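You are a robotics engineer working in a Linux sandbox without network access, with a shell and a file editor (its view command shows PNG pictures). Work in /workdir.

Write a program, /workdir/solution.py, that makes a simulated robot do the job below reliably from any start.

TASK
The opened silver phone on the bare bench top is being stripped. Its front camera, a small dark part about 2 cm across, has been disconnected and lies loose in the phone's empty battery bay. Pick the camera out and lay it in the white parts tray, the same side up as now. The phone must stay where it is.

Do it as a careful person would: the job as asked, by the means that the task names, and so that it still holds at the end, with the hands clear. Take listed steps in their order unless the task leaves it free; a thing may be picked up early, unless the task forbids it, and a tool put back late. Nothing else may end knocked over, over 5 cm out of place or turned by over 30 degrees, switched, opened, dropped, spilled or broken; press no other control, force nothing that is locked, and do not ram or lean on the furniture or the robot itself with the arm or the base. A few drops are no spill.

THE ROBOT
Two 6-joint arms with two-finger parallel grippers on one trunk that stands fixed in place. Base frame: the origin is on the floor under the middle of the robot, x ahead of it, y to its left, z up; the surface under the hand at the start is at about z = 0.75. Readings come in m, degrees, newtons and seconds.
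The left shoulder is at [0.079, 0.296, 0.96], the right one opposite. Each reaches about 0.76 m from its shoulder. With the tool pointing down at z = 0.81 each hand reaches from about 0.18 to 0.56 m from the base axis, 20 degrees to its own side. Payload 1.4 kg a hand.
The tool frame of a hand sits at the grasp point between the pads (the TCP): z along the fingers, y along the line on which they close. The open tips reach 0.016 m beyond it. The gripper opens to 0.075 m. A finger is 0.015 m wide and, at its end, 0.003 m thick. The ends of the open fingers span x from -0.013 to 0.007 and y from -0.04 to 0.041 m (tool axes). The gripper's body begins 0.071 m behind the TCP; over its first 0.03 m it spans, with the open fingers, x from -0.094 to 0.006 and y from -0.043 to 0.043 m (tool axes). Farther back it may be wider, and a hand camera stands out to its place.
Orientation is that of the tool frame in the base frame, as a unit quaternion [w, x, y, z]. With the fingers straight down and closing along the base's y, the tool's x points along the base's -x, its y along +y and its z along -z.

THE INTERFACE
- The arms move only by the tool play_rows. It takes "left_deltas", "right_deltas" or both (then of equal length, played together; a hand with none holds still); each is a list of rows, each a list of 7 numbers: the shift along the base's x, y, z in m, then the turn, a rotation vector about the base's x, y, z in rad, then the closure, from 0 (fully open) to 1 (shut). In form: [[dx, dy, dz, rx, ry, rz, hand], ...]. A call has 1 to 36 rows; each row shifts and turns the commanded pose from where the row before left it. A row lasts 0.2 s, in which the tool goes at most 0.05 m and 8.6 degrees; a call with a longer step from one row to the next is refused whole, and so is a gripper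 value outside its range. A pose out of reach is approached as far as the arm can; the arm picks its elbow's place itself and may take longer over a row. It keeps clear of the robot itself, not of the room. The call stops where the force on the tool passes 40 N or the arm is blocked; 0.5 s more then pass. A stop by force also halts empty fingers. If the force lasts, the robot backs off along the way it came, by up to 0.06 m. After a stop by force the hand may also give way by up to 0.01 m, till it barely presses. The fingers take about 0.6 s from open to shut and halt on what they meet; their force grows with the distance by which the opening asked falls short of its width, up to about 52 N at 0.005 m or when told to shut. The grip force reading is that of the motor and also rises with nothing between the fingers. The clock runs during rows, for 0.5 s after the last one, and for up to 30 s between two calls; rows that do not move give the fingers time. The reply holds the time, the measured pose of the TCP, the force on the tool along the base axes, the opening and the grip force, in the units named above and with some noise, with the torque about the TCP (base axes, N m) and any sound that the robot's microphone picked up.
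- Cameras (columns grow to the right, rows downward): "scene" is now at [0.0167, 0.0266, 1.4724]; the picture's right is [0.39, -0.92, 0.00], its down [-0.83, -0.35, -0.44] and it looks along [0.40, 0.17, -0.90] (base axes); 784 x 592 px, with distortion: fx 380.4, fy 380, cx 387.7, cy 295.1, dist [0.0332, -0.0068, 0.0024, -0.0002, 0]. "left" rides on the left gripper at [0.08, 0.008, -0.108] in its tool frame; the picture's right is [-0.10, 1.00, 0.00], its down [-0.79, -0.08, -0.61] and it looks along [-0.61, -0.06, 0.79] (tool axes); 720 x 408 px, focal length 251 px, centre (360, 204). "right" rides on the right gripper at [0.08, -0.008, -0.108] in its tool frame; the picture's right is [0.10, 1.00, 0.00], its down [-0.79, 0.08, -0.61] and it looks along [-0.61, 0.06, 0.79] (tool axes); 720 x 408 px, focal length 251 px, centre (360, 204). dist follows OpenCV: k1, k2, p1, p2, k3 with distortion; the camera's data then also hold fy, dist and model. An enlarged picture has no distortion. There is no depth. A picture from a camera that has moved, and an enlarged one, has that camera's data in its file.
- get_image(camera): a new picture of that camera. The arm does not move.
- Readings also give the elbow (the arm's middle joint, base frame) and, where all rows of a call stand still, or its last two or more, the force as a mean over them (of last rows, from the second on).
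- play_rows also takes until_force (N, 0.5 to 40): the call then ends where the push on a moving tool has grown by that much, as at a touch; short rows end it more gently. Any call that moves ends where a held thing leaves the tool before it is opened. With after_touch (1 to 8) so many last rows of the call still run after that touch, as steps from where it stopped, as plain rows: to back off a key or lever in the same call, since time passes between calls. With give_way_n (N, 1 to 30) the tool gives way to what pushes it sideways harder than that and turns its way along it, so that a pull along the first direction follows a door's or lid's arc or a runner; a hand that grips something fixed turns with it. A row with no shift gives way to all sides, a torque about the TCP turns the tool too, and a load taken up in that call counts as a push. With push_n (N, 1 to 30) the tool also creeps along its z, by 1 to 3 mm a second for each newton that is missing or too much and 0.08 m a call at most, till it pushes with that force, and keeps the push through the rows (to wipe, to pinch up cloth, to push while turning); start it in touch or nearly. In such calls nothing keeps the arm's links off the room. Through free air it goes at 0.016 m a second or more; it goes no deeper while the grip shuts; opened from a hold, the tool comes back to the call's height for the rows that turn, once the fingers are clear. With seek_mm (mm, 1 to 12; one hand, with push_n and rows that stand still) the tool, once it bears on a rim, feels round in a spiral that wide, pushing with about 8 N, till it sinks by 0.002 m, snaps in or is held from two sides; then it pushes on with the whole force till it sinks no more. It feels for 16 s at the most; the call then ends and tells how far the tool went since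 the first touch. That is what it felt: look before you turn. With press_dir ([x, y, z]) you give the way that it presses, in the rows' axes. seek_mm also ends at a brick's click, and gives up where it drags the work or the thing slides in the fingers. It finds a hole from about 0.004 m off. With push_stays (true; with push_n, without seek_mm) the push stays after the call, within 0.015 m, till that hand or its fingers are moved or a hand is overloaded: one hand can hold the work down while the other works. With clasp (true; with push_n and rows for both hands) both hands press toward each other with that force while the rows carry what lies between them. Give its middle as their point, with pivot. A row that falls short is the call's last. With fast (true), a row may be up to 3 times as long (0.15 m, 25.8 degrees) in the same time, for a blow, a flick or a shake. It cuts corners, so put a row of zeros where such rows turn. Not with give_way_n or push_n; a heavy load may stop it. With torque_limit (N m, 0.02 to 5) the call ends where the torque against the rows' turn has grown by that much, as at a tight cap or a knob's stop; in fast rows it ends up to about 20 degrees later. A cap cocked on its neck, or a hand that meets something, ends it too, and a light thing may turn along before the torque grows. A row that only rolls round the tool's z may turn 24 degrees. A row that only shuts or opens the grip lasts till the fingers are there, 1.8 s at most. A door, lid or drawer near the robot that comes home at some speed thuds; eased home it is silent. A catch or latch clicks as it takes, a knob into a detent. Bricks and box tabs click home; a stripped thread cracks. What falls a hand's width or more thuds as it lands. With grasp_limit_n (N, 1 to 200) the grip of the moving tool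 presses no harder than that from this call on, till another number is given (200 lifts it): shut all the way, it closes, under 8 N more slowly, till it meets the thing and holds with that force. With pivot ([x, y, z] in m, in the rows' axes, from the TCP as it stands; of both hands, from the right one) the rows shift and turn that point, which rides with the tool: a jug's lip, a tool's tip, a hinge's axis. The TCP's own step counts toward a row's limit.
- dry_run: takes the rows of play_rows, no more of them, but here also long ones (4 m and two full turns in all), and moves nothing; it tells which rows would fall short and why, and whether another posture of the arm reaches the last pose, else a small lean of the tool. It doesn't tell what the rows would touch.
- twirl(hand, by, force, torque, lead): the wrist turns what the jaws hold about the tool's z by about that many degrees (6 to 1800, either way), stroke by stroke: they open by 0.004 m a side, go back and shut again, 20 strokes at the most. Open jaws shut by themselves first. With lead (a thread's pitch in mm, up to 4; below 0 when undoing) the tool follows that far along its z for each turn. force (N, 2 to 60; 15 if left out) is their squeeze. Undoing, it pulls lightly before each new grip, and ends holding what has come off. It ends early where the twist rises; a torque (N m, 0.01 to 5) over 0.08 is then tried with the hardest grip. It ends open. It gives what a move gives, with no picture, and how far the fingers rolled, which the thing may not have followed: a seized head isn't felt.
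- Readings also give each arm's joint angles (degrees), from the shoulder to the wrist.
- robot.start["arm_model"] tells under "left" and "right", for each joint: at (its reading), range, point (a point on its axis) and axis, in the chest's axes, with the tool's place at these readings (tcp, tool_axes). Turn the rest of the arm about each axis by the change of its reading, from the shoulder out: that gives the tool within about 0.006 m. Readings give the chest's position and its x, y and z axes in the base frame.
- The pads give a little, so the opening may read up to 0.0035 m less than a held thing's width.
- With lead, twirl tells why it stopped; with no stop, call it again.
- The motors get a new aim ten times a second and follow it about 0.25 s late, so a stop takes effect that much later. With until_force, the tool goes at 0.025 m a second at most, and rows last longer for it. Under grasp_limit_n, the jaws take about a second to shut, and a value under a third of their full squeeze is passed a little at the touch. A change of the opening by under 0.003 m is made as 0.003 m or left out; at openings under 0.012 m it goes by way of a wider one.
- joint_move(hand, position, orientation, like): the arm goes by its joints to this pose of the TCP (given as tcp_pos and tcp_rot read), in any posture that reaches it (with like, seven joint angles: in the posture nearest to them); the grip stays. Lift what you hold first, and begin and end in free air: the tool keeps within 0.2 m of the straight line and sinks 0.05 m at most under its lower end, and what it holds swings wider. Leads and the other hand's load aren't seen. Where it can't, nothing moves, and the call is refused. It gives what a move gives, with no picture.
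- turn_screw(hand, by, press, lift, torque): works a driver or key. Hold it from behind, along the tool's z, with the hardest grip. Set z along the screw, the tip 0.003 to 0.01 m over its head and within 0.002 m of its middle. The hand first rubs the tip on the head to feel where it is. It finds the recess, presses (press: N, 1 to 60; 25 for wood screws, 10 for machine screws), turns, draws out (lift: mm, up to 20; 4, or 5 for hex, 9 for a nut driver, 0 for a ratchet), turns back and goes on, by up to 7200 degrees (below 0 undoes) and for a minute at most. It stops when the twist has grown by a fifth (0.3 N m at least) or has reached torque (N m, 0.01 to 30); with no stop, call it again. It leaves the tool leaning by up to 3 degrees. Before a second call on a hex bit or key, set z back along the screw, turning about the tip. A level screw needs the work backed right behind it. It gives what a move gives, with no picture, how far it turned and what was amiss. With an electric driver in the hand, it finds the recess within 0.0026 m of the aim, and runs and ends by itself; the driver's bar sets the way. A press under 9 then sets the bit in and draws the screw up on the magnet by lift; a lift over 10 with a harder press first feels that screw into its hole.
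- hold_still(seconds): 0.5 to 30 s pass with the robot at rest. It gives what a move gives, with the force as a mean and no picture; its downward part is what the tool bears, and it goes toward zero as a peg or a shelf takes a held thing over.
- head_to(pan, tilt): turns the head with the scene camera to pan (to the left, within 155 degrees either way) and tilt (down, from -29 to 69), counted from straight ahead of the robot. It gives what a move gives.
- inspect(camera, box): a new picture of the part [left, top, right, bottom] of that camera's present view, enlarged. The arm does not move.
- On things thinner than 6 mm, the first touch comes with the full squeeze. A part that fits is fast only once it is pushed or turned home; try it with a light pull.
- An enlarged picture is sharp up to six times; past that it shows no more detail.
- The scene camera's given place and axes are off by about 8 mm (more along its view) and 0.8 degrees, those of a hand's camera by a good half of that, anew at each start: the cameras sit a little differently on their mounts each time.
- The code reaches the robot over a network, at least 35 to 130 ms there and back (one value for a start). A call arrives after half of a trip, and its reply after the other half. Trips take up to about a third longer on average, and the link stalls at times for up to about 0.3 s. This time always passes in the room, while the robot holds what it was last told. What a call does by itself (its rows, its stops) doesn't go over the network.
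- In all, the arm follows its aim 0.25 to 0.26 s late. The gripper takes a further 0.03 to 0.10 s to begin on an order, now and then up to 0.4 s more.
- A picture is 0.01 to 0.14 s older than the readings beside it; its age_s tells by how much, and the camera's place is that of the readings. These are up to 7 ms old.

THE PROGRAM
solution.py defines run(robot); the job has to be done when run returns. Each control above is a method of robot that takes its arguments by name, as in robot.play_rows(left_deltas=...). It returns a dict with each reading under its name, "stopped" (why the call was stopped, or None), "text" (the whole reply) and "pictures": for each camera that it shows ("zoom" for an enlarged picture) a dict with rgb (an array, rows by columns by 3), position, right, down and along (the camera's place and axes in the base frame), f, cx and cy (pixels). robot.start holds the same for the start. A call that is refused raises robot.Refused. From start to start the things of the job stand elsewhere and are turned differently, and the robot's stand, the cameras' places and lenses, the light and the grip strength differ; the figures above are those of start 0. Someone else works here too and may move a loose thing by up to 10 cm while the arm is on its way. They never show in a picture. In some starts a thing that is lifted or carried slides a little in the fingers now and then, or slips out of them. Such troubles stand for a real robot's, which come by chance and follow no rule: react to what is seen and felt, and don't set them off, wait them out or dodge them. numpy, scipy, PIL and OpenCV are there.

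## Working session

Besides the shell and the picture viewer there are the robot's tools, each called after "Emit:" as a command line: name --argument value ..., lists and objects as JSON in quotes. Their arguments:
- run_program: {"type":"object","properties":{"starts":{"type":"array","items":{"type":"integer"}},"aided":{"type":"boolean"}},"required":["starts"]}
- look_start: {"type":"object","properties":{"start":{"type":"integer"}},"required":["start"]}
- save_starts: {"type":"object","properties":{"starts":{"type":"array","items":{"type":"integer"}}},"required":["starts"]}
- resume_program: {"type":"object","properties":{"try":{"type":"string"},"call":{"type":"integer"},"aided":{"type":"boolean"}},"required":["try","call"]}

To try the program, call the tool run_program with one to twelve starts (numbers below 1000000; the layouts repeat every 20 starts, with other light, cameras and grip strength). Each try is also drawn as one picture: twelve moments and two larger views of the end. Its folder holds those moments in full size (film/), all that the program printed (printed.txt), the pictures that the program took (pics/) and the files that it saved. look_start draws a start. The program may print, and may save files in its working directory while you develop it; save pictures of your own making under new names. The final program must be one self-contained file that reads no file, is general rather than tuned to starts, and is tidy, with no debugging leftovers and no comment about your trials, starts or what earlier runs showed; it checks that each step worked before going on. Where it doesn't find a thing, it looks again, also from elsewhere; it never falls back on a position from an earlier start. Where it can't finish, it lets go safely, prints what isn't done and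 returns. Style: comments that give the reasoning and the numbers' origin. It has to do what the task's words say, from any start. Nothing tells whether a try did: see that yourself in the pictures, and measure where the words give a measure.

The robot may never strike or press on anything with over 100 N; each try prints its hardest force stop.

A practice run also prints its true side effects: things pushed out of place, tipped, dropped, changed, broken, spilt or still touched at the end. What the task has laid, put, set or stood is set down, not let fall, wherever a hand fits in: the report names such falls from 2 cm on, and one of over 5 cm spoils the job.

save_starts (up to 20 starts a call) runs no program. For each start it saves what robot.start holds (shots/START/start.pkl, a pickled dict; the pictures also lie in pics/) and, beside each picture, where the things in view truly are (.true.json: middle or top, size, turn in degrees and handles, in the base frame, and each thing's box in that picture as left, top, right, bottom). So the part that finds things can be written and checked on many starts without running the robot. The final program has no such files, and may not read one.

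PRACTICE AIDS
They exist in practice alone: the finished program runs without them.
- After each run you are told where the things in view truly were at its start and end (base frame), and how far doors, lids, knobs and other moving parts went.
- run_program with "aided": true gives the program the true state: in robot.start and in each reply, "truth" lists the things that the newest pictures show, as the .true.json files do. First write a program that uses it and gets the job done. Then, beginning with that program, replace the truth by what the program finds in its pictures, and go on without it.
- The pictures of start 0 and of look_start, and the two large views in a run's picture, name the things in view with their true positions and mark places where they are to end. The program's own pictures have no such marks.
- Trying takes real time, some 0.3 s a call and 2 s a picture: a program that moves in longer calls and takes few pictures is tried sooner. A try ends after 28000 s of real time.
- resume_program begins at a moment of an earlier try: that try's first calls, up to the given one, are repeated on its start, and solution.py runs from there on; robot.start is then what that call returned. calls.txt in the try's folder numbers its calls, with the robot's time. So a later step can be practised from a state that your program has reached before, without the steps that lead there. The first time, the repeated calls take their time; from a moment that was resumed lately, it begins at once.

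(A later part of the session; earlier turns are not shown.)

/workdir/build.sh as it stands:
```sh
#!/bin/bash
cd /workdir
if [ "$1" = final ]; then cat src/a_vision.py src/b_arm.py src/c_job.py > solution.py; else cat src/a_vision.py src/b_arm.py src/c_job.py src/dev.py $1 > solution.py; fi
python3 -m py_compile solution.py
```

View /workdir/runs/037_start105/film.png

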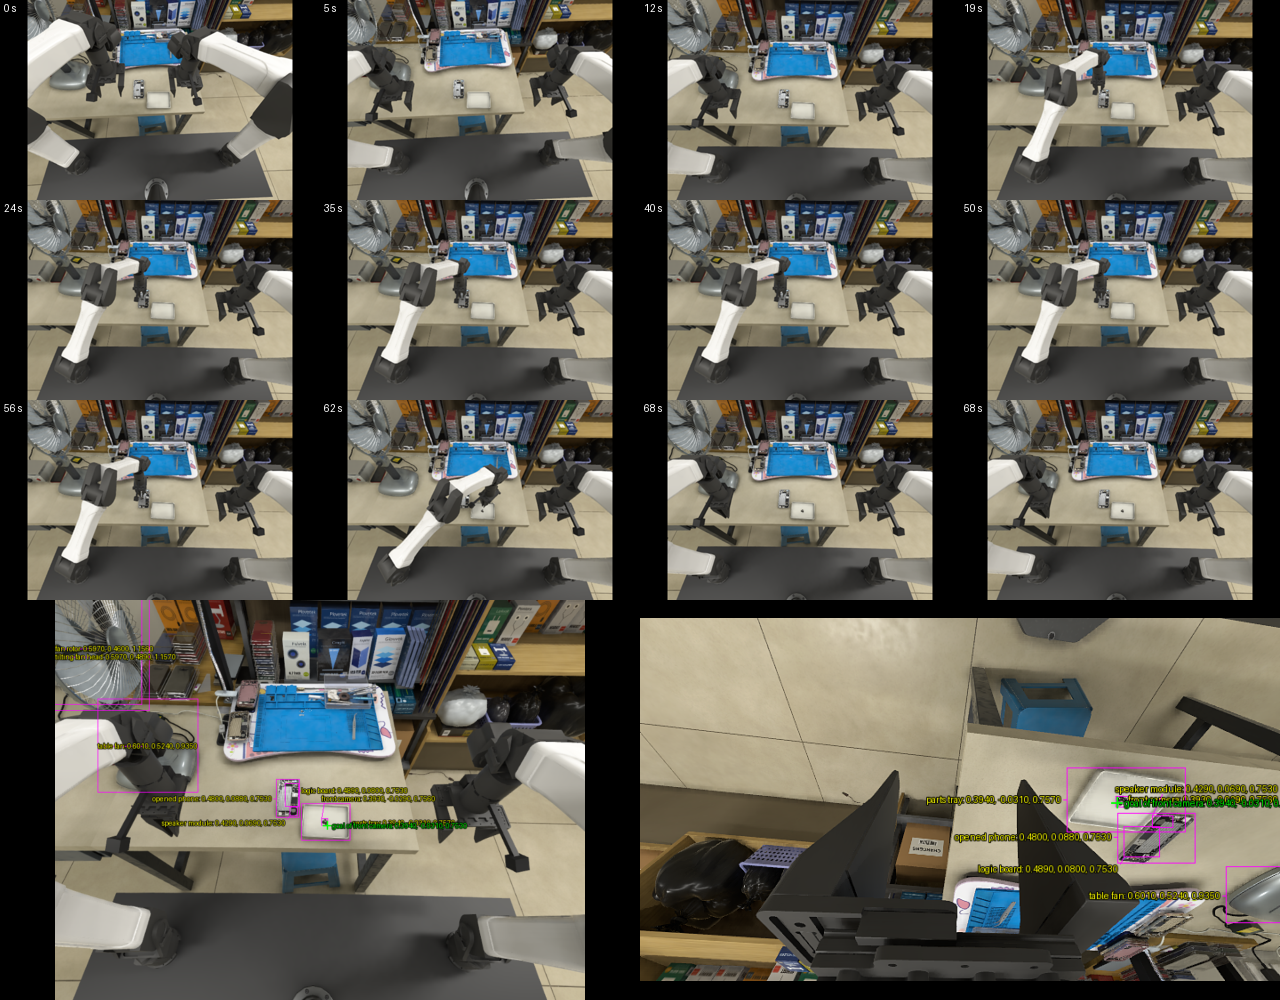

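Emit:
run_program --starts '[110,111,112,113,114,115,116,117,118,119]' --aided false

```text
start 110: the program ran to its end; ended at 83 s after 78 calls; force stops 0; side effects: none; picture: runs/038_start110/film.png
truly, at the start (base frame, m): front camera middle [0.426, 0.049, 0.753], turned -90.0 degrees; white parts tray top [0.356, -0.098, 0.753], turned -134.0 degrees; opened phone middle [0.43, 0.04, 0.753], turned -90.0 degrees; parts tray middle [0.356, -0.098, 0.757], turned -134.0 degrees; fan dial middle [0.516, 0.481, 0.951], turned to 0.0 degrees (shut 0.0, open 120.0); speaker module middle [0.38, 0.02, 0.753], turned -90.0 degrees; logic board middle [0.44, 0.032, 0.753], turned -90.0 degrees; tilting fan head middle [0.547, 0.439, 1.157], turned to -0.0 degrees (shut 0.0, open 30.0); fan rotor middle [0.547, 0.409, 1.156], turned to -0.2 degrees (shut 0.0, open 360.0); rear camera middle [0.491, 0.02, 0.753], turned -90.0 degrees; table fan middle [0.551, 0.474, 0.935], turned -90.0 degrees; tweezer arm middle [0.709, -0.186, 0.792], turned to 3.2 degrees (shut 0.0, open 3.0); curved tweezers middle [0.718, -0.189, 0.787], turned -5.0 degrees
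truly, at the end (base frame, m): front camera middle [0.343, -0.098, 0.756], turned -60.0 degrees; white parts tray top [0.355, -0.095, 0.753], turned -134.0 degrees; opened phone middle [0.43, 0.04, 0.753], turned -90.0 degrees; parts tray middle [0.355, -0.095, 0.757], turned -134.0 degrees; fan dial middle [0.516, 0.481, 0.951], turned to 0.0 degrees (shut 0.0, open 120.0); table fan middle [0.551, 0.474, 0.935], turned -90.0 degrees; phone screw middle [0.368, 0.029, 0.753], turned -90.0 degrees; fan rotor middle [0.547, 0.409, 1.156], turned to -0.2 degrees (shut 0.0, open 360.0); speaker module middle [0.38, 0.02, 0.753], turned -90.0 degrees; phone screw middle [0.399, 0.027, 0.753], turned -90.0 degrees; tilting fan head middle [0.547, 0.439, 1.157], turned to -0.0 degrees (shut 0.0, open 30.0); phone screw middle [0.392, 0.012, 0.753], turned -90.0 degrees; logic board middle [0.44, 0.032, 0.753], turned -90.0 degrees; phone screw middle [0.461, 0.012, 0.753], turned -90.0 degrees; rear camera middle [0.491, 0.02, 0.753], turned -90.0 degrees; speaker module middle [0.649, 0.206, 0.8], turned -85.0 degrees
truly, parts that move: fan dial turns from 0 (shut) to 120 (open) degrees: 0 at the start, 0 to 0 on the way, 0 at the end; tilting fan head turns from 0 (shut) to 30 (open) degrees: -0 at the start, -0 to -0 on the way, -0 at the end; fan rotor turns from 0 (shut) to 360 (open) degrees: -0.2 at the start, -0.2 to -0.2 on the way, -0.2 at the end; tweezer arm turns from 0 (shut) to 3 (open) degrees: 3.2 at the start, 3.2 to 3.2 on the way, 3.2 at the end
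The front camera lies in the parts tray, lens up.

start 111: the program ran to its end; ended at 84 s after 78 calls; force stops 0; side effects: none; picture: runs/038_start111/film.png
truly, at the start (base frame, m): front camera middle [0.476, 0.149, 0.753], turned -90.0 degrees; white parts tray top [0.456, -0.03, 0.753], turned -117.0 degrees; opened phone middle [0.48, 0.14, 0.753], turned -90.0 degrees; speaker module middle [0.43, 0.12, 0.753], turned -90.0 degrees; parts tray middle [0.456, -0.03, 0.757], turned -117.0 degrees; logic board middle [0.49, 0.132, 0.753], turned -90.0 degrees
truly, at the end (base frame, m): front camera middle [0.461, -0.023, 0.756], turned -133.0 degrees; white parts tray top [0.454, -0.033, 0.753], turned -117.0 degrees; opened phone middle [0.48, 0.139, 0.753], turned -90.0 degrees; speaker module middle [0.43, 0.119, 0.753], turned -90.0 degrees; phone screw middle [0.442, 0.111, 0.753], turned -90.0 degrees; logic board middle [0.49, 0.131, 0.753], turned -90.0 degrees; phone screw middle [0.511, 0.111, 0.753], turned -90.0 degrees; parts tray middle [0.454, -0.033, 0.757], turned -117.0 degrees; rear camera middle [0.541, 0.119, 0.753], turned -90.0 degrees; fan dial middle [0.566, 0.581, 0.951], turned to 0.0 degrees (shut 0.0, open 120.0); fan rotor middle [0.597, 0.509, 1.156], turned to -0.2 degrees (shut 0.0, open 360.0); table fan middle [0.601, 0.574, 0.935], turned -90.0 degrees
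truly, parts that move: fan dial turns from 0 (shut) to 120 (open) degrees: 0 at the start, 0 to 0 on the way, 0 at the end; fan rotor turns from 0 (shut) to 360 (open) degrees: -0.2 at the start, -0.2 to -0.2 on the way, -0.2 at the end; tweezer arm turns from 0 (shut) to 3 (open) degrees: 3.2 at the start, 3.2 to 3.2 on the way, 3.2 at the end; flat screwdriver swivel turns from 0 (shut) to 360 (open) degrees: 0 at the start, 0 to 0 on the way, 0 at the end; brass-capped screwdriver swivel turns from 0 (shut) to 360 (open) degrees: -0.2 at the start, -0.2 to -0.2 on the way, -0.2 at the end
The front camera lies in the parts tray, lens up.

start 112: the program ran to its end; ended at 82 s after 80 calls; force stops 0; side effects: none; picture: runs/038_start112/film.png
truly, at the start (base frame, m): front camera middle [0.476, 0.149, 0.753], turned -90.0 degrees; white parts tray top [0.388, -0.13, 0.753], turned -37.0 degrees; opened phone middle [0.48, 0.14, 0.753], turned -90.0 degrees; parts tray middle [0.388, -0.13, 0.757], turned -37.0 degrees; speaker module middle [0.43, 0.12, 0.753], turned -90.0 degrees; logic board middle [0.49, 0.132, 0.753], turned -90.0 degrees; rear camera middle [0.541, 0.12, 0.753], turned -90.0 degrees; tweezer arm middle [0.759, -0.086, 0.792], turned to 3.2 degrees (shut 0.0, open 3.0); curved tweezers middle [0.769, -0.089, 0.787], turned -5.0 degrees
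truly, at the end (base frame, m): front camera middle [0.396, -0.124, 0.756], turned -143.0 degrees; white parts tray top [0.386, -0.133, 0.753], turned -37.0 degrees; opened phone middle [0.48, 0.139, 0.753], turned -90.0 degrees; parts tray middle [0.386, -0.133, 0.757], turned -37.0 degrees; speaker module middle [0.43, 0.119, 0.753], turned -90.0 degrees; logic board middle [0.49, 0.131, 0.753], turned -90.0 degrees; fan dial middle [0.566, 0.581, 0.951], turned to 0.0 degrees (shut 0.0, open 120.0); fan rotor middle [0.597, 0.509, 1.156], turned to -0.2 degrees (shut 0.0, open 360.0); table fan middle [0.601, 0.574, 0.935], turned -90.0 degrees
truly, parts that move: tweezer arm turns from 0 (shut) to 3 (open) degrees: 3.2 at the start, 3.2 to 3.2 on the way, 3.2 at the end; fan dial turns from 0 (shut) to 120 (open) degrees: 0 at the start, 0 to 0 on the way, 0 at the end; fan rotor turns from 0 (shut) to 360 (open) degrees: -0.2 at the start, -0.2 to -0.2 on the way, -0.2 at the end
The front camera lies in the parts tray, lens up.

start 113: the program ran to its end; ended at 84 s after 82 calls; force stops 0; side effects: none; picture: runs/038_start113/film.png
truly, at the start (base frame, m): front camera middle [0.426, 0.099, 0.753], turned -90.0 degrees; white parts tray top [0.444, -0.036, 0.753], turned -110.0 degrees; opened phone middle [0.43, 0.09, 0.753], turned -90.0 degrees; speaker module middle [0.38, 0.07, 0.753], turned -90.0 degrees; logic board middle [0.439, 0.082, 0.753], turned -90.0 degrees; parts tray middle [0.444, -0.036, 0.757], turned -110.0 degrees; speaker module middle [0.649, 0.256, 0.8], turned -85.0 degrees; opened phone middle [0.697, 0.28, 0.8], turned -85.0 degrees; logic board middle [0.707, 0.273, 0.799], turned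 -85.0 degrees; opened phone middle [0.709, 0.278, 0.793], turned -81.0 degrees; fan rotor middle [0.547, 0.46, 1.156], turned to -0.2 degrees (shut 0.0, open 360.0); mobile phone middle [0.71, 0.274, 0.786], turned -88.0 degrees; table fan middle [0.551, 0.524, 0.935], turned -90.0 degrees; tilting fan head middle [0.547, 0.489, 1.157], turned to -0.0 degrees (shut 0.0, open 30.0); tweezer arm middle [0.709, -0.136, 0.792], turned to 3.2 degrees (shut 0.0, open 3.0)
truly, at the end (base frame, m): front camera middle [0.441, -0.041, 0.756], turned -127.0 degrees; white parts tray top [0.447, -0.035, 0.753], turned -110.0 degrees; opened phone middle [0.43, 0.087, 0.753], turned -90.0 degrees; phone screw middle [0.368, 0.077, 0.753], turned -90.0 degrees; speaker module middle [0.38, 0.068, 0.753], turned -90.0 degrees; phone screw middle [0.399, 0.074, 0.753], turned -90.0 degrees; phone screw middle [0.392, 0.059, 0.753], turned -90.0 degrees; logic board middle [0.44, 0.079, 0.753], turned -90.0 degrees; phone screw middle [0.461, 0.059, 0.753], turned -90.0 degrees; phone screw middle [0.481, 0.076, 0.753], turned -90.0 degrees; rear camera middle [0.491, 0.067, 0.753], turned -90.0 degrees; table fan middle [0.551, 0.524, 0.935], turned -90.0 degrees; parts tray middle [0.447, -0.035, 0.757], turned -110.0 degrees; fan rotor middle [0.547, 0.46, 1.156], turned to -0.2 degrees (shut 0.0, open 360.0); tilting fan head middle [0.547, 0.489, 1.157], turned to -0.0 degrees (shut 0.0, open 30.0); speaker module middle [0.649, 0.256, 0.8], turned -85.0 degrees
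truly, parts that move: fan rotor turns from 0 (shut) to 360 (open) degrees: -0.2 at the start, -0.2 to -0.2 on the way, -0.2 at the end; tilting fan head turns from 0 (shut) to 30 (open) degrees: -0 at the start, -0 to -0 on the way, -0 at the end; tweezer arm turns from 0 (shut) to 3 (open) degrees: 3.2 at the start, 3.2 to 3.2 on the way, 3.2 at the end; brass-capped screwdriver swivel turns from 0 (shut) to 360 (open) degrees: -0.2 at the start, -0.2 to -0.2 on the way, -0.2 at the end; fan dial turns from 0 (shut) to 120 (open) degrees: 0 at the start, 0 to 0 on the way, 0 at the end
The front camera lies in the parts tray, lens up.

start 114: the program ran to its end; ended at 95 s after 85 calls; force stops 0; side effects: none; picture: runs/038_start114/film.png
truly, at the start (base frame, m): front camera middle [0.476, 0.099, 0.753], turned -90.0 degrees; white parts tray top [0.36, -0.148, 0.753], turned -173.0 degrees; opened phone middle [0.48, 0.09, 0.753], turned -90.0 degrees; fan dial middle [0.566, 0.531, 0.951], turned to 0.0 degrees (shut 0.0, open 120.0); parts tray middle [0.36, -0.148, 0.757], turned -173.0 degrees; table fan middle [0.601, 0.524, 0.935], turned -90.0 degrees; speaker module middle [0.43, 0.07, 0.753], turned -90.0 degrees; tilting fan head middle [0.597, 0.489, 1.157], turned to -0.0 degrees (shut 0.0, open 30.0); fan rotor middle [0.597, 0.46, 1.156], turned to -0.2 degrees (shut 0.0, open 360.0); logic board middle [0.489, 0.082, 0.753], turned -90.0 degrees; rear camera middle [0.541, 0.07, 0.753], turned -90.0 degrees; warming plate switch middle [0.595, 0.775, 0.782], turned to -12.0 degrees (shut -12.0, open 12.0); mobile phone middle [0.67, 0.692, 0.754], turned -88.0 degrees; warming plate dial middle [0.588, 0.83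, 0.78], turned to 0.0 degrees (shut 0.0, open 120.0)
truly, at the end (base frame, m): front camera middle [0.36, -0.137, 0.756], turned -156.0 degrees; white parts tray top [0.36, -0.148, 0.753], turned -173.0 degrees; opened phone middle [0.48, 0.09, 0.753], turned -90.0 degrees; parts tray middle [0.36, -0.148, 0.757], turned -173.0 degrees; speaker module middle [0.43, 0.07, 0.753], turned -90.0 degrees; fan dial middle [0.566, 0.531, 0.951], turned to 0.0 degrees (shut 0.0, open 120.0); logic board middle [0.489, 0.082, 0.753], turned -90.0 degrees; table fan middle [0.601, 0.524, 0.935], turned -90.0 degrees; rear camera middle [0.541, 0.07, 0.753], turned -90.0 degrees; fan rotor middle [0.597, 0.46, 1.156], turned to -0.2 degrees (shut 0.0, open 360.0); tilting fan head middle [0.597, 0.489, 1.157], turned to -0.0 degrees (shut 0.0, open 30.0)
truly, parts that move: fan dial turns from 0 (shut) to 120 (open) degrees: 0 at the start, 0 to 0 on the way, 0 at the end; tilting fan head turns from 0 (shut) to 30 (open) degrees: -0 at the start, -0 to -0 on the way, -0 at the end; fan rotor turns from 0 (shut) to 360 (open) degrees: -0.2 at the start, -0.2 to -0.2 on the way, -0.2 at the end; warming plate switch turns from -12 (shut) to 12 (open) degrees: -12 at the start, -12 to -12 on the way, -12 at the end; warming plate dial turns from 0 (shut) to 120 (open) degrees: 0 at the start, 0 to 0 on the way, 0 at the end; tweezer arm turns from 0 (shut) to 3 (open) degrees: 3.2 at the start, 3.2 to 3.2 on the way, 3.2 at the end
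Looking again: the left arm: out of reach
The front camera lies in the parts tray, lens up.

start 115: the program ran to its end; ended at 89 s after 83 calls; force stops 0; side effects: none; picture: runs/038_start115/film.png
truly, at the start (base frame, m): front camera middle [0.476, 0.149, 0.753], turned -90.0 degrees; white parts tray top [0.413, -0.14, 0.753], turned -9.0 degrees; opened phone middle [0.48, 0.14, 0.753], turned -90.0 degrees; parts tray middle [0.413, -0.14, 0.757], turned -9.0 degrees; fan dial middle [0.566, 0.581, 0.951], turned to 0.0 degrees (shut 0.0, open 120.0); speaker module middle [0.43, 0.12, 0.753], turned -90.0 degrees; fan rotor middle [0.597, 0.509, 1.156], turned to -0.2 degrees (shut 0.0, open 360.0); tilting fan head middle [0.597, 0.539, 1.157], turned to -0.0 degrees (shut 0.0, open 30.0); logic board middle [0.49, 0.132, 0.753], turned -90.0 degrees; rear camera middle [0.541, 0.12, 0.753], turned -90.0 degrees; table fan middle [0.601, 0.574, 0.935], turned -90.0 degrees; tweezer arm middle [0.759, -0.086, 0.792], turned to 3.2 degrees (shut 0.0, open 3.0); curved tweezers middle [0.769, -0.089, 0.787], turned -5.0 degrees
truly, at the end (base frame, m): front camera middle [0.415, -0.128, 0.756], turned -136.0 degrees; white parts tray top [0.414, -0.141, 0.753], turned -9.0 degrees; opened phone middle [0.48, 0.14, 0.753], turned -90.0 degrees; parts tray middle [0.414, -0.141, 0.757], turned -9.0 degrees; speaker module middle [0.43, 0.12, 0.753], turned -90.0 degrees; logic board middle [0.49, 0.132, 0.753], turned -90.0 degrees
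truly, parts that move: fan dial turns from 0 (shut) to 120 (open) degrees: 0 at the start, 0 to 0 on the way, 0 at the end; fan rotor turns from 0 (shut) to 360 (open) degrees: -0.2 at the start, -0.2 to -0.2 on the way, -0.2 at the end; tilting fan head turns from 0 (shut) to 30 (open) degrees: -0 at the start, -0 to -0 on the way, -0 at the end; tweezer arm turns from 0 (shut) to 3 (open) degrees: 3.2 at the start, 3.2 to 3.2 on the way, 3.2 at the end
The front camera lies in the parts tray, lens up.

start 116: the program ran to its end; ended at 88 s after 85 calls; force stops 0; side effects: none; picture: runs/038_start116/film.png
truly, at the start (base frame, m): front camera middle [0.426, 0.149, 0.753], turned -90.0 degrees; white parts tray top [0.376, -0.139, 0.753], turned -89.0 degrees; opened phone middle [0.43, 0.14, 0.753], turned -90.0 degrees; speaker module middle [0.38, 0.12, 0.753], turned -90.0 degrees; parts tray middle [0.376, -0.139, 0.757], turned -89.0 degrees; logic board middle [0.44, 0.132, 0.753], turned -90.0 degrees; rear camera middle [0.491, 0.12, 0.753], turned -90.0 degrees; speaker module middle [0.649, 0.306, 0.8], turned -85.0 degrees; tweezer arm middle [0.709, -0.086, 0.792], turned to 3.2 degrees (shut 0.0, open 3.0)
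truly, at the end (base frame, m): front camera middle [0.375, -0.139, 0.756], turned -143.0 degrees; white parts tray top [0.376, -0.139, 0.753], turned -89.0 degrees; opened phone middle [0.43, 0.14, 0.753], turned -90.0 degrees; parts tray middle [0.376, -0.139, 0.757], turned -89.0 degrees; speaker module middle [0.38, 0.12, 0.753], turned -90.0 degrees; logic board middle [0.44, 0.132, 0.753], turned -90.0 degrees; rear camera middle [0.491, 0.12, 0.753], turned -90.0 degrees; speaker module middle [0.649, 0.306, 0.8], turned -85.0 degrees; table fan middle [0.551, 0.574, 0.935], turned -90.0 degrees; fan rotor middle [0.547, 0.509, 1.156], turned to -0.2 degrees (shut 0.0, open 360.0); tilting fan head middle [0.547, 0.539, 1.157], turned to -0.0 degrees (shut 0.0, open 30.0)
truly, parts that move: tweezer arm turns from 0 (shut) to 3 (open) degrees: 3.2 at the start, 3.2 to 3.2 on the way, 3.2 at the end; fan rotor turns from 0 (shut) to 360 (open) degrees: -0.2 at the start, -0.2 to -0.2 on the way, -0.2 at the end; tilting fan head turns from 0 (shut) to 30 (open) degrees: -0 at the start, -0 to -0 on the way, -0 at the end; cross screwdriver swivel turns from 0 (shut) to 360 (open) degrees: -1.6 at the start, -1.6 to -1.6 on the way, -1.6 at the end; fan dial turns from 0 (shut) to 120 (open) degrees: 0 at the start, 0 to 0 on the way, 0 at the end
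The front camera lies in the parts tray, lens up.

start 117: the program ran to its end; ended at 78 s after 82 calls; force stops 0; side effects: none; picture: runs/038_start117/film.png
truly, at the start (base frame, m): front camera middle [0.426, 0.049, 0.753], turned -90.0 degrees; white parts tray top [0.383, -0.212, 0.753], turned -156.0 degrees; opened phone middle [0.43, 0.04, 0.753], turned -90.0 degrees; parts tray middle [0.383, -0.212, 0.757], turned -156.0 degrees; table fan middle [0.551, 0.474, 0.935], turned -90.0 degrees; speaker module middle [0.38, 0.02, 0.753], turned -90.0 degrees; logic board middle [0.44, 0.032, 0.753], turned -90.0 degrees; rear camera middle [0.491, 0.02, 0.753], turned -90.0 degrees; warming plate dial middle [0.538, 0.78, 0.78], turned to 0.0 degrees (shut 0.0, open 120.0); mobile phone middle [0.62, 0.642, 0.754], turned -88.0 degrees; tweezer arm middle [0.709, -0.186, 0.792], turned to 3.2 degrees (shut 0.0, open 3.0); curved tweezers middle [0.718, -0.189, 0.787], turned -5.0 degrees; warming plate middle [0.615, 0.8, 0.789], turned -90.0 degrees
truly, at the end (base frame, m): front camera middle [0.388, -0.214, 0.756], turned -75.0 degrees; white parts tray top [0.383, -0.212, 0.753], turned -156.0 degrees; opened phone middle [0.43, 0.04, 0.753], turned -90.0 degrees; parts tray middle [0.383, -0.212, 0.757], turned -156.0 degrees; table fan middle [0.551, 0.473, 0.935], turned -90.0 degrees; fan rotor middle [0.548, 0.408, 1.156], turned to 0.6 degrees (shut 0.0, open 360.0); speaker module middle [0.38, 0.02, 0.753], turned -90.0 degrees; tilting fan head middle [0.548, 0.437, 1.157], turned to 0.1 degrees (shut 0.0, open 30.0); logic board middle [0.44, 0.032, 0.753], turned -90.0 degrees; rear camera middle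 [0.491, 0.02, 0.753], turned -90.0 degrees; speaker module middle [0.649, 0.206, 0.8], turned -85.0 degrees
truly, parts that move: warming plate dial turns from 0 (shut) to 120 (open) degrees: 0 at the start, 0 to 0 on the way, 0 at the end; tweezer arm turns from 0 (shut) to 3 (open) degrees: 3.2 at the start, 3.2 to 3.2 on the way, 3.2 at the end; fan rotor turns from 0 (shut) to 360 (open) degrees: 0.6 at the start, 0.6 to 0.6 on the way, 0.6 at the end; tilting fan head turns from 0 (shut) to 30 (open) degrees: 0.1 at the start, 0.1 to 0.1 on the way, 0.1 at the end
The front camera lies in the parts tray, lens up.

start 118: the program ran to its end; ended at 82 s after 81 calls; force stops 0; side effects: none; picture: runs/038_start118/film.png
truly, at the start (base frame, m): front camera middle [0.476, 0.149, 0.753], turned -90.0 degrees; white parts tray top [0.419, -0.012, 0.753], turned -130.0 degrees; opened phone middle [0.48, 0.14, 0.753], turned -90.0 degrees; speaker module middle [0.43, 0.12, 0.753], turned -90.0 degrees; parts tray middle [0.419, -0.012, 0.757], turned -130.0 degrees; logic board middle [0.489, 0.132, 0.753], turned -90.0 degrees; rear camera middle [0.541, 0.12, 0.753], turned -90.0 degrees; speaker module middle [0.699, 0.306, 0.8], turned -85.0 degrees; opened phone middle [0.747, 0.33, 0.8], turned -85.0 degrees; logic board middle [0.757, 0.323, 0.799], turned -85.0 degrees
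truly, at the end (base frame, m): front camera middle [0.414, -0.014, 0.756], turned -131.0 degrees; white parts tray top [0.419, -0.012, 0.753], turned -130.0 degrees; opened phone middle [0.48, 0.138, 0.753], turned -90.0 degrees; speaker module middle [0.429, 0.118, 0.753], turned -90.0 degrees; phone screw middle [0.441, 0.109, 0.753], turned -90.0 degrees; logic board middle [0.489, 0.13, 0.753], turned -90.0 degrees; phone screw middle [0.51, 0.11, 0.753], turned -90.0 degrees; phone screw middle [0.53, 0.126, 0.753], turned -90.0 degrees; rear camera middle [0.541, 0.118, 0.753], turned -90.0 degrees; parts tray middle [0.419, -0.012, 0.757], turned -130.0 degrees; fan rotor middle [0.597, 0.51, 1.156], turned to -0.2 degrees (shut 0.0, open 360.0); table fan middle [0.601, 0.574, 0.935], turned -90.0 degrees; speaker module middle [0.699, 0.306, 0.8], turned -85.0 degrees
truly, parts that move: fan dial turns from 0 (shut) to 120 (open) degrees: 0 at the start, 0 to 0 on the way, 0 at the end; fan rotor turns from 0 (shut) to 360 (open) degrees: -0.2 at the start, -0.2 to -0.2 on the way, -0.2 at the end; tweezer arm turns from 0 (shut) to 3 (open) degrees: 3.2 at the start, 3.2 to 3.2 on the way, 3.2 at the end
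The front camera lies in the parts tray, lens up.

start 119: the program ran to its end; ended at 76 s after 76 calls; force stops 0; side effects: none; picture: runs/038_start119/film.png
truly, at the start (base frame, m): front camera middle [0.426, 0.149, 0.753], turned -90.0 degrees; white parts tray top [0.442, -0.127, 0.753], turned -105.0 degrees; opened phone middle [0.43, 0.14, 0.753], turned -90.0 degrees; speaker module middle [0.38, 0.12, 0.753], turned -90.0 degrees; logic board middle [0.44, 0.132, 0.753], turned -90.0 degrees; parts tray middle [0.442, -0.127, 0.757], turned -105.0 degrees; rear camera middle [0.491, 0.12, 0.753], turned -90.0 degrees; speaker module middle [0.649, 0.306, 0.8], turned -85.0 degrees; opened phone middle [0.697, 0.33, 0.8], turned -85.0 degrees; logic board middle [0.707, 0.322, 0.799], turned -85.0 degrees; opened phone middle [0.709, 0.327, 0.793], turned -82.0 degrees; mobile phone middle [0.71, 0.324, 0.786], turned -88.0 degrees; logic board middle [0.72, 0.321, 0.792], turned -82.0 degrees; tweezer arm middle [0.709, -0.086, 0.792], turned to 3.2 degrees (shut 0.0, open 3.0); curved tweezers middle [0.719, -0.089, 0.787], turned -5.0 degrees; table fan middle [0.551, 0.574, 0.935], turned -90.0 degrees
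truly, at the end (base frame, m): front camera middle [0.447, -0.114, 0.756], turned -146.0 degrees; white parts tray top [0.441, -0.127, 0.753], turned -105.0 degrees; opened phone middle [0.43, 0.141, 0.753], turned -90.0 degrees; speaker module middle [0.38, 0.121, 0.753], turned -90.0 degrees; logic board middle [0.44, 0.132, 0.753], turned -90.0 degrees; parts tray middle [0.441, -0.127, 0.757], turned -105.0 degrees; rear camera middle [0.491, 0.121, 0.753], turned -90.0 degrees; fan rotor middle [0.547, 0.509, 1.156], turned to -0.2 degrees (shut 0.0, open 360.0); speaker module middle [0.649, 0.306, 0.8], turned -85.0 degrees; table fan middle [0.551, 0.574, 0.935], turned -90.0 degrees; tilting fan head middle [0.547, 0.539, 1.157], turned to -0.0 degrees (shut 0.0, open 30.0)
truly, parts that move: tweezer arm turns from 0 (shut) to 3 (open) degrees: 3.2 at the start, 3.2 to 3.2 on the way, 3.2 at the end; fan rotor turns from 0 (shut) to 360 (open) degrees: -0.2 at the start, -0.2 to -0.2 on the way, -0.2 at the end; tilting fan head turns from 0 (shut) to 30 (open) degrees: -0 at the start, -0 to -0 on the way, -0 at the end; cross screwdriver swivel turns from 0 (shut) to 360 (open) degrees: -1.6 at the start, -1.6 to -1.6 on the way, -1.6 at the end; fan dial turns from 0 (shut) to 120 (open) degrees: 0 at the start, 0 to 0 on the way, 0 at the end
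The front camera lies in the parts tray, lens up.
```

```bash
cd /workdir; grep -n -B8 -A8 -m1 "^!!" runs/038_start114/dev.txt | cut -c1-140; grep -c "find_fingertips None" runs/038_*/dev.txt | grep -v ":0"; grep -n "out of reach" -B2 -A2 runs/038_start114/calls.txt | cut -c1-600 | head; head -12 runs/038_start114/calls.txt | cut -c1-250
```

```text
98-   move l tip [361.2, -156.1, 761.8] lead [3.0, -5.4, 12.7] open 9.6 Fz 3.6 t 66.4
99-   move l tip [361.2, -156.3, 761.8] lead [3.9, -7.2, 14.7] open 9.6 Fz 4.3 t 67.2
100-   move l tip [361.5, -156.2, 761.7] lead [5.1, -8.6, 16.6] open 9.6 Fz 4.3 t 68.0
101-   move l tip [361.2, -156.3, 761.5] lead [5.9, -10.2, 18.4] open 9.6 Fz 4.2 t 68.8
102-   move l tip [361.4, -156.3, 761.4] lead [6.9, -11.7, 20.3] open 9.6 Fz 5.6 t 69.6
103-   move l tip [361.4, -156.3, 761.4] lead [7.9, -13.2, 22.3] open 9.6 Fz 5.7 t 70.4
104-   move l tip [361.2, -156.3, 761.6] lead [7.8, -13.2, 16.5] open 9.6 Fz 4.7 t 71.2
105-touch_down tip [361.2, -156.3, 761.6] open 9.6 grip 9.1
106:!! open_to Setback('the left arm: out of reach')
107-!! leave_part Setback('the left arm: out of reach')
108-!! set_down Setback('the left arm: out of reach')
109-!! advance Setback('the left arm: out of reach')
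110-   move l tip [362.2, -156.9, 762.8] lead [0.0, 0.0, 0.1] open 17.8 Fz 0.0 t 73.2
111-   move l tip [362.4, -156.8, 762.7] lead [0.2, 0.1, -4.0] open 17.8 Fz 2.8 t 74.0
112-   move l tip [362.4, -156.6, 762.9] lead [0.3, 0.3, -7.8] open 17.8 Fz 1.4 t 74.8
113-   move l tip [362.3, -156.6, 763.2] lead [0.3, 0.5, -11.5] open 17.8 Fz 0.1 t 75.6
114-   move l tip [359.7, -152.8, 762.9] lead [-2.2, 4.5, -15.8] open 17.8 Fz 0.6 t 76.4
1 2.8 s play_rows
2 5.4 s play_rows
3 6.5 s head_to
4 6.6 s get_image
5 7.3 s inspect
6 12.7 s play_rows
7 16.0 s play_rows
8 16.1 s inspect
9 17.5 s play_rows
10 19.7 s play_rows
11 19.8 s inspect
12 21.2 s play_rows
```

```bash
cd /workdir; sed -n 80,106p runs/038_start114/dev.txt | cut -c1-140; grep -h "touch_down" -B1 runs/03[78]_*/dev.txt | grep move | awk '{print}' | cut -c1-100 | sed -E 's/.*lead//' | paste - - | head -30
```

```text
   find_tray Box([356.0, -144.0] -84)
== carry Release([359.4, -153.2, 757.1] -56 21)
   move l tip [360.6, -154.7, 797.6] lead [1.2, -1.5, 5.4] open 9.6 Fz -0.2 t 53.3
   move l tip [361.8, -156.6, 788.8] lead [2.4, -3.4, 9.7] open 9.6 Fz 1.7 t 54.3
   move l tip [359.8, -153.4, 782.5] lead [1.6, -1.9, 5.3] open 9.6 Fz 0.4 t 55.1
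   move l tip [359.2, -153.0, 779.3] lead [1.2, -1.6, 4.2] open 9.6 Fz 1.0 t 55.9
   move l tip [359.4, -153.3, 778.9] lead [1.3, -1.8, 5.7] open 9.6 Fz 1.5 t 56.7
   move l tip [359.7, -154.1, 778.9] lead [1.5, -2.6, 7.7] open 9.6 Fz 2.5 t 57.5
   move l tip [359.9, -154.4, 777.1] lead [1.9, -3.3, 7.9] open 9.6 Fz 1.5 t 58.3
   move l tip [359.5, -153.8, 774.5] lead [1.7, -3.3, 7.3] open 9.6 Fz 1.1 t 59.1
   move l tip [359.5, -153.5, 772.5] lead [1.7, -3.3, 7.3] open 9.6 Fz 2.6 t 59.9
   move l tip [358.4, -151.8, 769.0] lead [0.7, -1.8, 5.9] open 9.6 Fz 0.6 t 60.7
   move l tip [357.8, -151.9, 767.4] lead [-0.4, -1.1, 6.3] open 9.6 Fz 2.3 t 61.5
   move l tip [358.4, -152.2, 765.3] lead [-0.6, -0.8, 6.1] open 9.6 Fz 1.1 t 62.3
   move l tip [359.9, -152.6, 764.6] lead [0.4, -0.7, 7.4] open 9.6 Fz 2.2 t 63.2
   move l tip [359.1, -153.9, 763.7] lead [-0.1, -1.7, 8.5] open 9.6 Fz 3.2 t 64.0
   move l tip [360.5, -153.4, 763.5] lead [1.1, -1.5, 10.3] open 9.6 Fz 3.5 t 64.8
   move l tip [360.7, -155.5, 763.7] lead [1.9, -3.7, 12.6] open 9.6 Fz 2.6 t 65.6
   move l tip [361.2, -156.1, 761.8] lead [3.0, -5.4, 12.7] open 9.6 Fz 3.6 t 66.4
   move l tip [361.2, -156.3, 761.8] lead [3.9, -7.2, 14.7] open 9.6 Fz 4.3 t 67.2
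   move l tip [361.5, -156.2, 761.7] lead [5.1, -8.6, 16.6] open 9.6 Fz 4.3 t 68.0
   move l tip [361.2, -156.3, 761.5] lead [5.9, -10.2, 18.4] open 9.6 Fz 4.2 t 68.8
   move l tip [361.4, -156.3, 761.4] lead [6.9, -11.7, 20.3] open 9.6 Fz 5.6 t 69.6
   move l tip [361.4, -156.3, 761.4] lead [7.9, -13.2, 22.3] open 9.6 Fz 5.7 t 70.4
   move l tip [361.2, -156.3, 761.6] lead [7.8, -13.2, 16.5] open 9.6 Fz 4.7 t 71.2
touch_down tip [361.2, -156.3, 761.6] open 9.6 grip 9.1
!! open_to Setback('the left arm: out of reach')
 [8.3, -3.5, 10.9] open 17.5 Fz 4.5 t 37.7	 [2.1, -3.7, 20.6] open 9.2 Fz 5.7 t 72.2
 [1.5, 1.1, 9.9] open 17.7 Fz 4.4 t 37.8	 [4.0, -3.3, 14.9] open 9.6 Fz 4.5 t 70.9
 [3.9, -1.9, 10.9] open 17.7 Fz 3.5 t 34.7	 [11.2, -8.2, 15.8] open 9.5 Fz 1.8 t 67.1
 [12.9, -4.9, 16.2] open 17.4 Fz 4.1 t 37.5	 [22.6, -19.4, 27.8] open 9.5 Fz 5.3 t 90.7
 [6.5, -1.3, 15.1] open 17.0 Fz 7.5 t 37.0	 [6.8, -6.8, 14.9] open 9.6 Fz 3.7 t 66.6
 [9.7, -2.1, 10.4] open 17.3 Fz 3.9 t 34.7	 [3.0, -0.8, 6.0] open 17.5 Fz 2.7 t 34.3
 [12.0, -14.5, 14.6] open 9.3 Fz 0.2 t 62.6	 [6.2, -0.5, 9.9] open 17.6 Fz 3.5 t 35.4
 [14.5, -12.8, 15.8] open 9.6 Fz 2.4 t 67.6	 [2.0, -3.1, 12.5] open 17.2 Fz 5.6 t 36.7
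 [3.1, -4.8, 8.3] open 9.5 Fz 2.5 t 63.9	 [2.3, -0.6, 10.8] open 17.7 Fz 4.9 t 34.6
 [7.2, -6.7, 17.2] open 9.5 Fz 5.4 t 65.1	 [0.1, 0.2, 5.6] open 17.5 Fz 1.1 t 37.0
 [2.2, 1.0, 8.7] open 9.4 Fz 5.7 t 67.8	 [5.7, -1.0, 11.0] open 17.0 Fz 4.2 t 38.1
 [5.8, -4.3, 13.1] open 9.6 Fz 2.9 t 69.2	 [5.8, -0.9, 14.1] open 17.6 Fz 5.8 t 36.9
 [5.4, -5.6, 8.0] open 9.6 Fz 2.5 t 65.8	 [0.8, 1.0, 8.6] open 17.0 Fz 3.8 t 35.6
 [4.0, -1.8, 17.2] open 9.6 Fz 5.4 t 69.1	 [2.9, -1.6, 14.2] open 17.8 Fz 4.2 t 38.5
 [7.8, -13.2, 16.5] open 9.6 Fz 4.7 t 71.2	 [-1.9, 0.9, 7.3] open 17.2 Fz 2.6 t 36.3
 [12.0, -15.2, 22.7] open 9.4 Fz 4.4 t 72.6	 [2.2, 0.5, 10.8] open 17.4 Fz 4.8 t 37.1
 [7.5, -10.1, 20.2] open 9.5 Fz 4.7 t 70.5	 [2.1, 2.4, 10.1] open 17.0 Fz 3.3 t 35.8
 [4.8, 0.5, 11.4] open 9.5 Fz 8.0 t 64.7	 [7.3, 0.1, 11.9] open 17.0 Fz 5.3 t 36.4
 [1.7, -1.5, 10.5] open 9.5 Fz 4.1 t 66.9	 [3.3, -0.8, 9.2] open 17.5 Fz 2.7 t 34.2
 [10.9, -11.6, 16.0] open 9.2 Fz 2.2 t 61.8	
```

```bash
cd /workdir; grep -n " 7[0-3]\.[0-9] s" runs/038_start114/calls.txt; cat > src/exp8.py <<'E'

def _exp(robot):
    import builtins
    def p(r): builtins.print(r["text"][:420].replace("\n"," | "))
    p(robot.play_rows(left_deltas=[[0]*6+[0.76]]*2))
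    p(robot.play_rows(left_deltas=[[-0.002,0.004,0.01,0,0,0,0.76]]*6))
    p(robot.play_rows(left_deltas=[[0.01,-0.015,0.005,0,0,0,0.76]]*10))
    p(robot.play_rows(left_deltas=[[0]*6+[0.76]]*2))
    p(robot.play_rows(left_deltas=[[-0.01,0.015,-0.005,0,0,0,0.76]]*10))
_run=_exp
E
./build.sh src/exp8.py
```

```text
69:69 70.4 s play_rows
70:70 71.2 s play_rows
71:71 72.4 s play_rows
72:72 73.2 s play_rows
```

Emit:
resume_program --try "038_start114" --call 70 --aided true

```text
start 114: the program ran to its end; ended at 80 s after 5 calls; force stops 0; side effects: none; picture: runs/039_start114/film.png
truly, at the start (base frame, m): front camera middle [0.476, 0.099, 0.753], turned -90.0 degrees; white parts tray top [0.36, -0.148, 0.753], turned -173.0 degrees; opened phone middle [0.48, 0.09, 0.753], turned -90.0 degrees; fan dial middle [0.566, 0.531, 0.951], turned to 0.0 degrees (shut 0.0, open 120.0); parts tray middle [0.36, -0.148, 0.757], turned -173.0 degrees; table fan middle [0.601, 0.524, 0.935], turned -90.0 degrees; speaker module middle [0.43, 0.07, 0.753], turned -90.0 degrees; tilting fan head middle [0.597, 0.489, 1.157], turned to -0.0 degrees (shut 0.0, open 30.0); fan rotor middle [0.597, 0.46, 1.156], turned to -0.2 degrees (shut 0.0, open 360.0); logic board middle [0.489, 0.082, 0.753], turned -90.0 degrees; rear camera middle [0.541, 0.07, 0.753], turned -90.0 degrees; warming plate switch middle [0.595, 0.775, 0.782], turned to -12.0 degrees (shut -12.0, open 12.0); mobile phone middle [0.67, 0.692, 0.754], turned -88.0 degrees; warming plate dial middle [0.588, 0.83, 0.78], turned to 0.0 degrees (shut 0.0, open 120.0)
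truly, at the end (base frame, m): front camera middle [0.351, -0.124, 0.756], turned -153.0 degrees; white parts tray top [0.349, -0.133, 0.753], turned -173.0 degrees; opened phone middle [0.48, 0.09, 0.753], turned -90.0 degrees; parts tray middle [0.349, -0.133, 0.757], turned -173.0 degrees; speaker module middle [0.43, 0.07, 0.753], turned -90.0 degrees; logic board middle [0.489, 0.082, 0.753], turned -90.0 degrees; rear camera middle [0.541, 0.07, 0.753], turned -90.0 degrees
truly, parts that move: fan dial turns from 0 (shut) to 120 (open) degrees: 0 at the start, 0 to 0 on the way, 0 at the end; tilting fan head turns from 0 (shut) to 30 (open) degrees: -0 at the start, -0 to -0 on the way, -0 at the end; fan rotor turns from 0 (shut) to 360 (open) degrees: -0.2 at the start, -0.2 to -0.2 on the way, -0.2 at the end; warming plate switch turns from -12 (shut) to 12 (open) degrees: -12 at the start, -12 to -12 on the way, -12 at the end; warming plate dial turns from 0 (shut) to 120 (open) degrees: 0 at the start, 0 to 0 on the way, 0 at the end; tweezer arm turns from 0 (shut) to 3 (open) degrees: 3.2 at the start, 3.2 to 3.2 on the way, 3.2 at the end
time: 72.6 | left_tcp_pos: [0.3648, -0.1565, 0.7787] | left_tcp_rot: [0.187, 0.458, 0.864, -0.098] | left_wrist_force: [-1.2, 2.0, -0.1] | left_mean force: [-1.43, 2.39, 0.01] | left_moment: [-0.08, 0.02, 0.0] | left_opening: 0.0178 | left_grip_force: 0.1 | left_joint angles: [56.3, 60.1, 0.0, 61.1, 34.3, 90.3, 0.4] | left_elbow: [0.1979, 0.0929, 1.091] | left hand out of reach, approached as far as the arm can: row 1 (row 1: the arm ca
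time: 74.4 | left_tcp_pos: [0.3452, -0.1222, 0.8145] | left_tcp_rot: [0.184, 0.457, 0.865, -0.096] | left_wrist_force: [3.1, -5.0, -2.0] | left_moment: [0.01, 0.0, 0.08] | left_opening: 0.0178 | left_grip_force: 0.0 | left_joint angles: [56.0, 47.7, 0.0, 76.0, 32.4, 90.2, 0.2] | left_elbow: [0.18, 0.122, 1.1379] | right_tcp_pos: [0.2667, -0.3117, 0.9448] | right_tcp_rot: [-0.004, 0.002, 1.0, -0.004] | right_wrist_force: [0.9, 0.4, 0.4] | ri
time: 76.0 | left_tcp_pos: [0.3882, -0.1845, 0.854] | left_tcp_rot: [0.2, 0.456, 0.861, -0.105] | left_wrist_force: [-4.5, 6.2, 0.7] | left_moment: [-0.08, -0.09, 0.06] | left_opening: 0.0178 | left_grip_force: 0.0 | left_joint angles: [55.9, 72.7, 0.0, 19.4, 61.8, 90.2, 0.2] | left_elbow: [0.212, 0.0751, 1.0382] | left hand out of reach, approached as far as the arm can: row 5 (row 5: the arm can't take that pose from this posture; s
time: 77.0 | left_tcp_pos: [0.3868, -0.1826, 0.8507] | left_tcp_rot: [0.194, 0.456, 0.862, -0.102] | left_wrist_force: [-4.1, 4.7, 0.3] | left_mean force: [-4.31, 5.93, 0.85] | left_moment: [-0.09, -0.03, 0.05] | left_opening: 0.0178 | left_grip_force: 0.1 | left_joint angles: [55.9, 73.3, 0.0, 18.9, 62.5, 90.2, 0.2] | left_elbow: [0.2129, 0.0741, 1.0361] | right_tcp_pos: [0.2667, -0.3117, 0.9448] | right_tcp_rot: [-0.004, 0.002, 1.0, -0.
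time: 79.6 | left_tcp_pos: [0.2837, -0.0297, 0.7859] | left_tcp_rot: [0.178, 0.457, 0.867, -0.092] | left_wrist_force: [2.5, -3.9, -2.0] | left_moment: [0.08, 0.02, 0.05] | left_opening: 0.0178 | left_grip_force: 0.0 | left_joint angles: [55.9, 30.2, 0.0, 114.1, 12.5, 90.3, 0.2] | left_elbow: [0.145, 0.1729, 1.1881] | right_tcp_pos: [0.2666, -0.3116, 0.9448] | right_tcp_rot: [-0.004, 0.002, 1.0, -0.004] | right_wrist_force: [1.7, 0.7, 0.3
```

```bash
cd /workdir; cat > src/exp8.py <<'E'

def _exp(robot):
    import builtins
    def p(r): builtins.print([l for l in r["text"].split("\n") if "reach" in l or "commanded" in l], r["stopped"])
    p(robot.play_rows(left_deltas=[[0]*6+[0.76]]*2))
    p(robot.play_rows(left_deltas=[[0]*6+[0.76]]*2))
    p(robot.play_rows(left_deltas=[[0.001,-0.002,0.01,0,0,0,0.76]]*6))
    p(robot.play_rows(left_deltas=[[0.01,-0.015,0.005,0,0,0,0.76]]*10))
_run=_exp
E
./build.sh src/exp8.py
```

```text
(no output)
```

Emit:
resume_program --try "038_start114" --call 70 --aided true

```text
start 114: the program ran to its end; ended at 77 s after 4 calls; force stops 0; side effects: none; picture: runs/040_start114/film.png
truly, at the start (base frame, m): front camera middle [0.476, 0.099, 0.753], turned -90.0 degrees; white parts tray top [0.36, -0.148, 0.753], turned -173.0 degrees; opened phone middle [0.48, 0.09, 0.753], turned -90.0 degrees; fan dial middle [0.566, 0.531, 0.951], turned to 0.0 degrees (shut 0.0, open 120.0); parts tray middle [0.36, -0.148, 0.757], turned -173.0 degrees; table fan middle [0.601, 0.524, 0.935], turned -90.0 degrees; speaker module middle [0.43, 0.07, 0.753], turned -90.0 degrees; tilting fan head middle [0.597, 0.489, 1.157], turned to -0.0 degrees (shut 0.0, open 30.0); fan rotor middle [0.597, 0.46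, 1.156], turned to -0.2 degrees (shut 0.0, open 360.0); logic board middle [0.489, 0.082, 0.753], turned -90.0 degrees; rear camera middle [0.541, 0.07, 0.753], turned -90.0 degrees; warming plate switch middle [0.595, 0.775, 0.782], turned to -12.0 degrees (shut -12.0, open 12.0); mobile phone middle [0.67, 0.692, 0.754], turned -88.0 degrees; warming plate dial middle [0.588, 0.83, 0.78], turned to 0.0 degrees (shut 0.0, open 120.0)
truly, at the end (base frame, m): front camera middle [0.359, -0.136, 0.756], turned -157.0 degrees; white parts tray top [0.358, -0.146, 0.753], turned -173.0 degrees; opened phone middle [0.48, 0.09, 0.753], turned -90.0 degrees; parts tray middle [0.358, -0.146, 0.757], turned -173.0 degrees; speaker module middle [0.43, 0.07, 0.753], turned -90.0 degrees; logic board middle [0.489, 0.082, 0.753], turned -90.0 degrees; curved tweezers middle [0.769, -0.139, 0.787], turned -5.0 degrees; tweezer arm middle [0.759, -0.136, 0.792], turned to 3.2 degrees (shut 0.0, open 3.0); right folding leg middle [0.818, -0.087, 0.76], turned to 0.1 degrees (shut 0.0, open 102.0)
truly, parts that move: fan dial turns from 0 (shut) to 120 (open) degrees: 0 at the start, 0 to 0 on the way, 0 at the end; tilting fan head turns from 0 (shut) to 30 (open) degrees: -0 at the start, -0 to -0 on the way, -0 at the end; fan rotor turns from 0 (shut) to 360 (open) degrees: -0.2 at the start, -0.2 to -0.2 on the way, -0.2 at the end; warming plate switch turns from -12 (shut) to 12 (open) degrees: -12 at the start, -12 to -12 on the way, -12 at the end; warming plate dial turns from 0 (shut) to 120 (open) degrees: 0 at the start, 0 to 0 on the way, 0 at the end; tweezer arm turns from 0 (shut) to 3 (open) degrees: 3.2 at the start, 3.2 to 3.2 on the way, 3.2 at the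 end; right folding leg turns from 0 (shut) to 102 (open) degrees: 0.1 at the start, 0.1 to 0.1 on the way, 0.1 at the end
["left hand out of reach, approached as far as the arm can: row 1 (row 1: the arm can't take that pose from this posture; short by 0.0 m and 3.0 degrees)"] None
[] None
[] None
["left hand out of reach, approached as far as the arm can: row 3 (row 3: the arm can't take that pose from this posture; short by 0.019 m and 0.0 degrees)"] None
```

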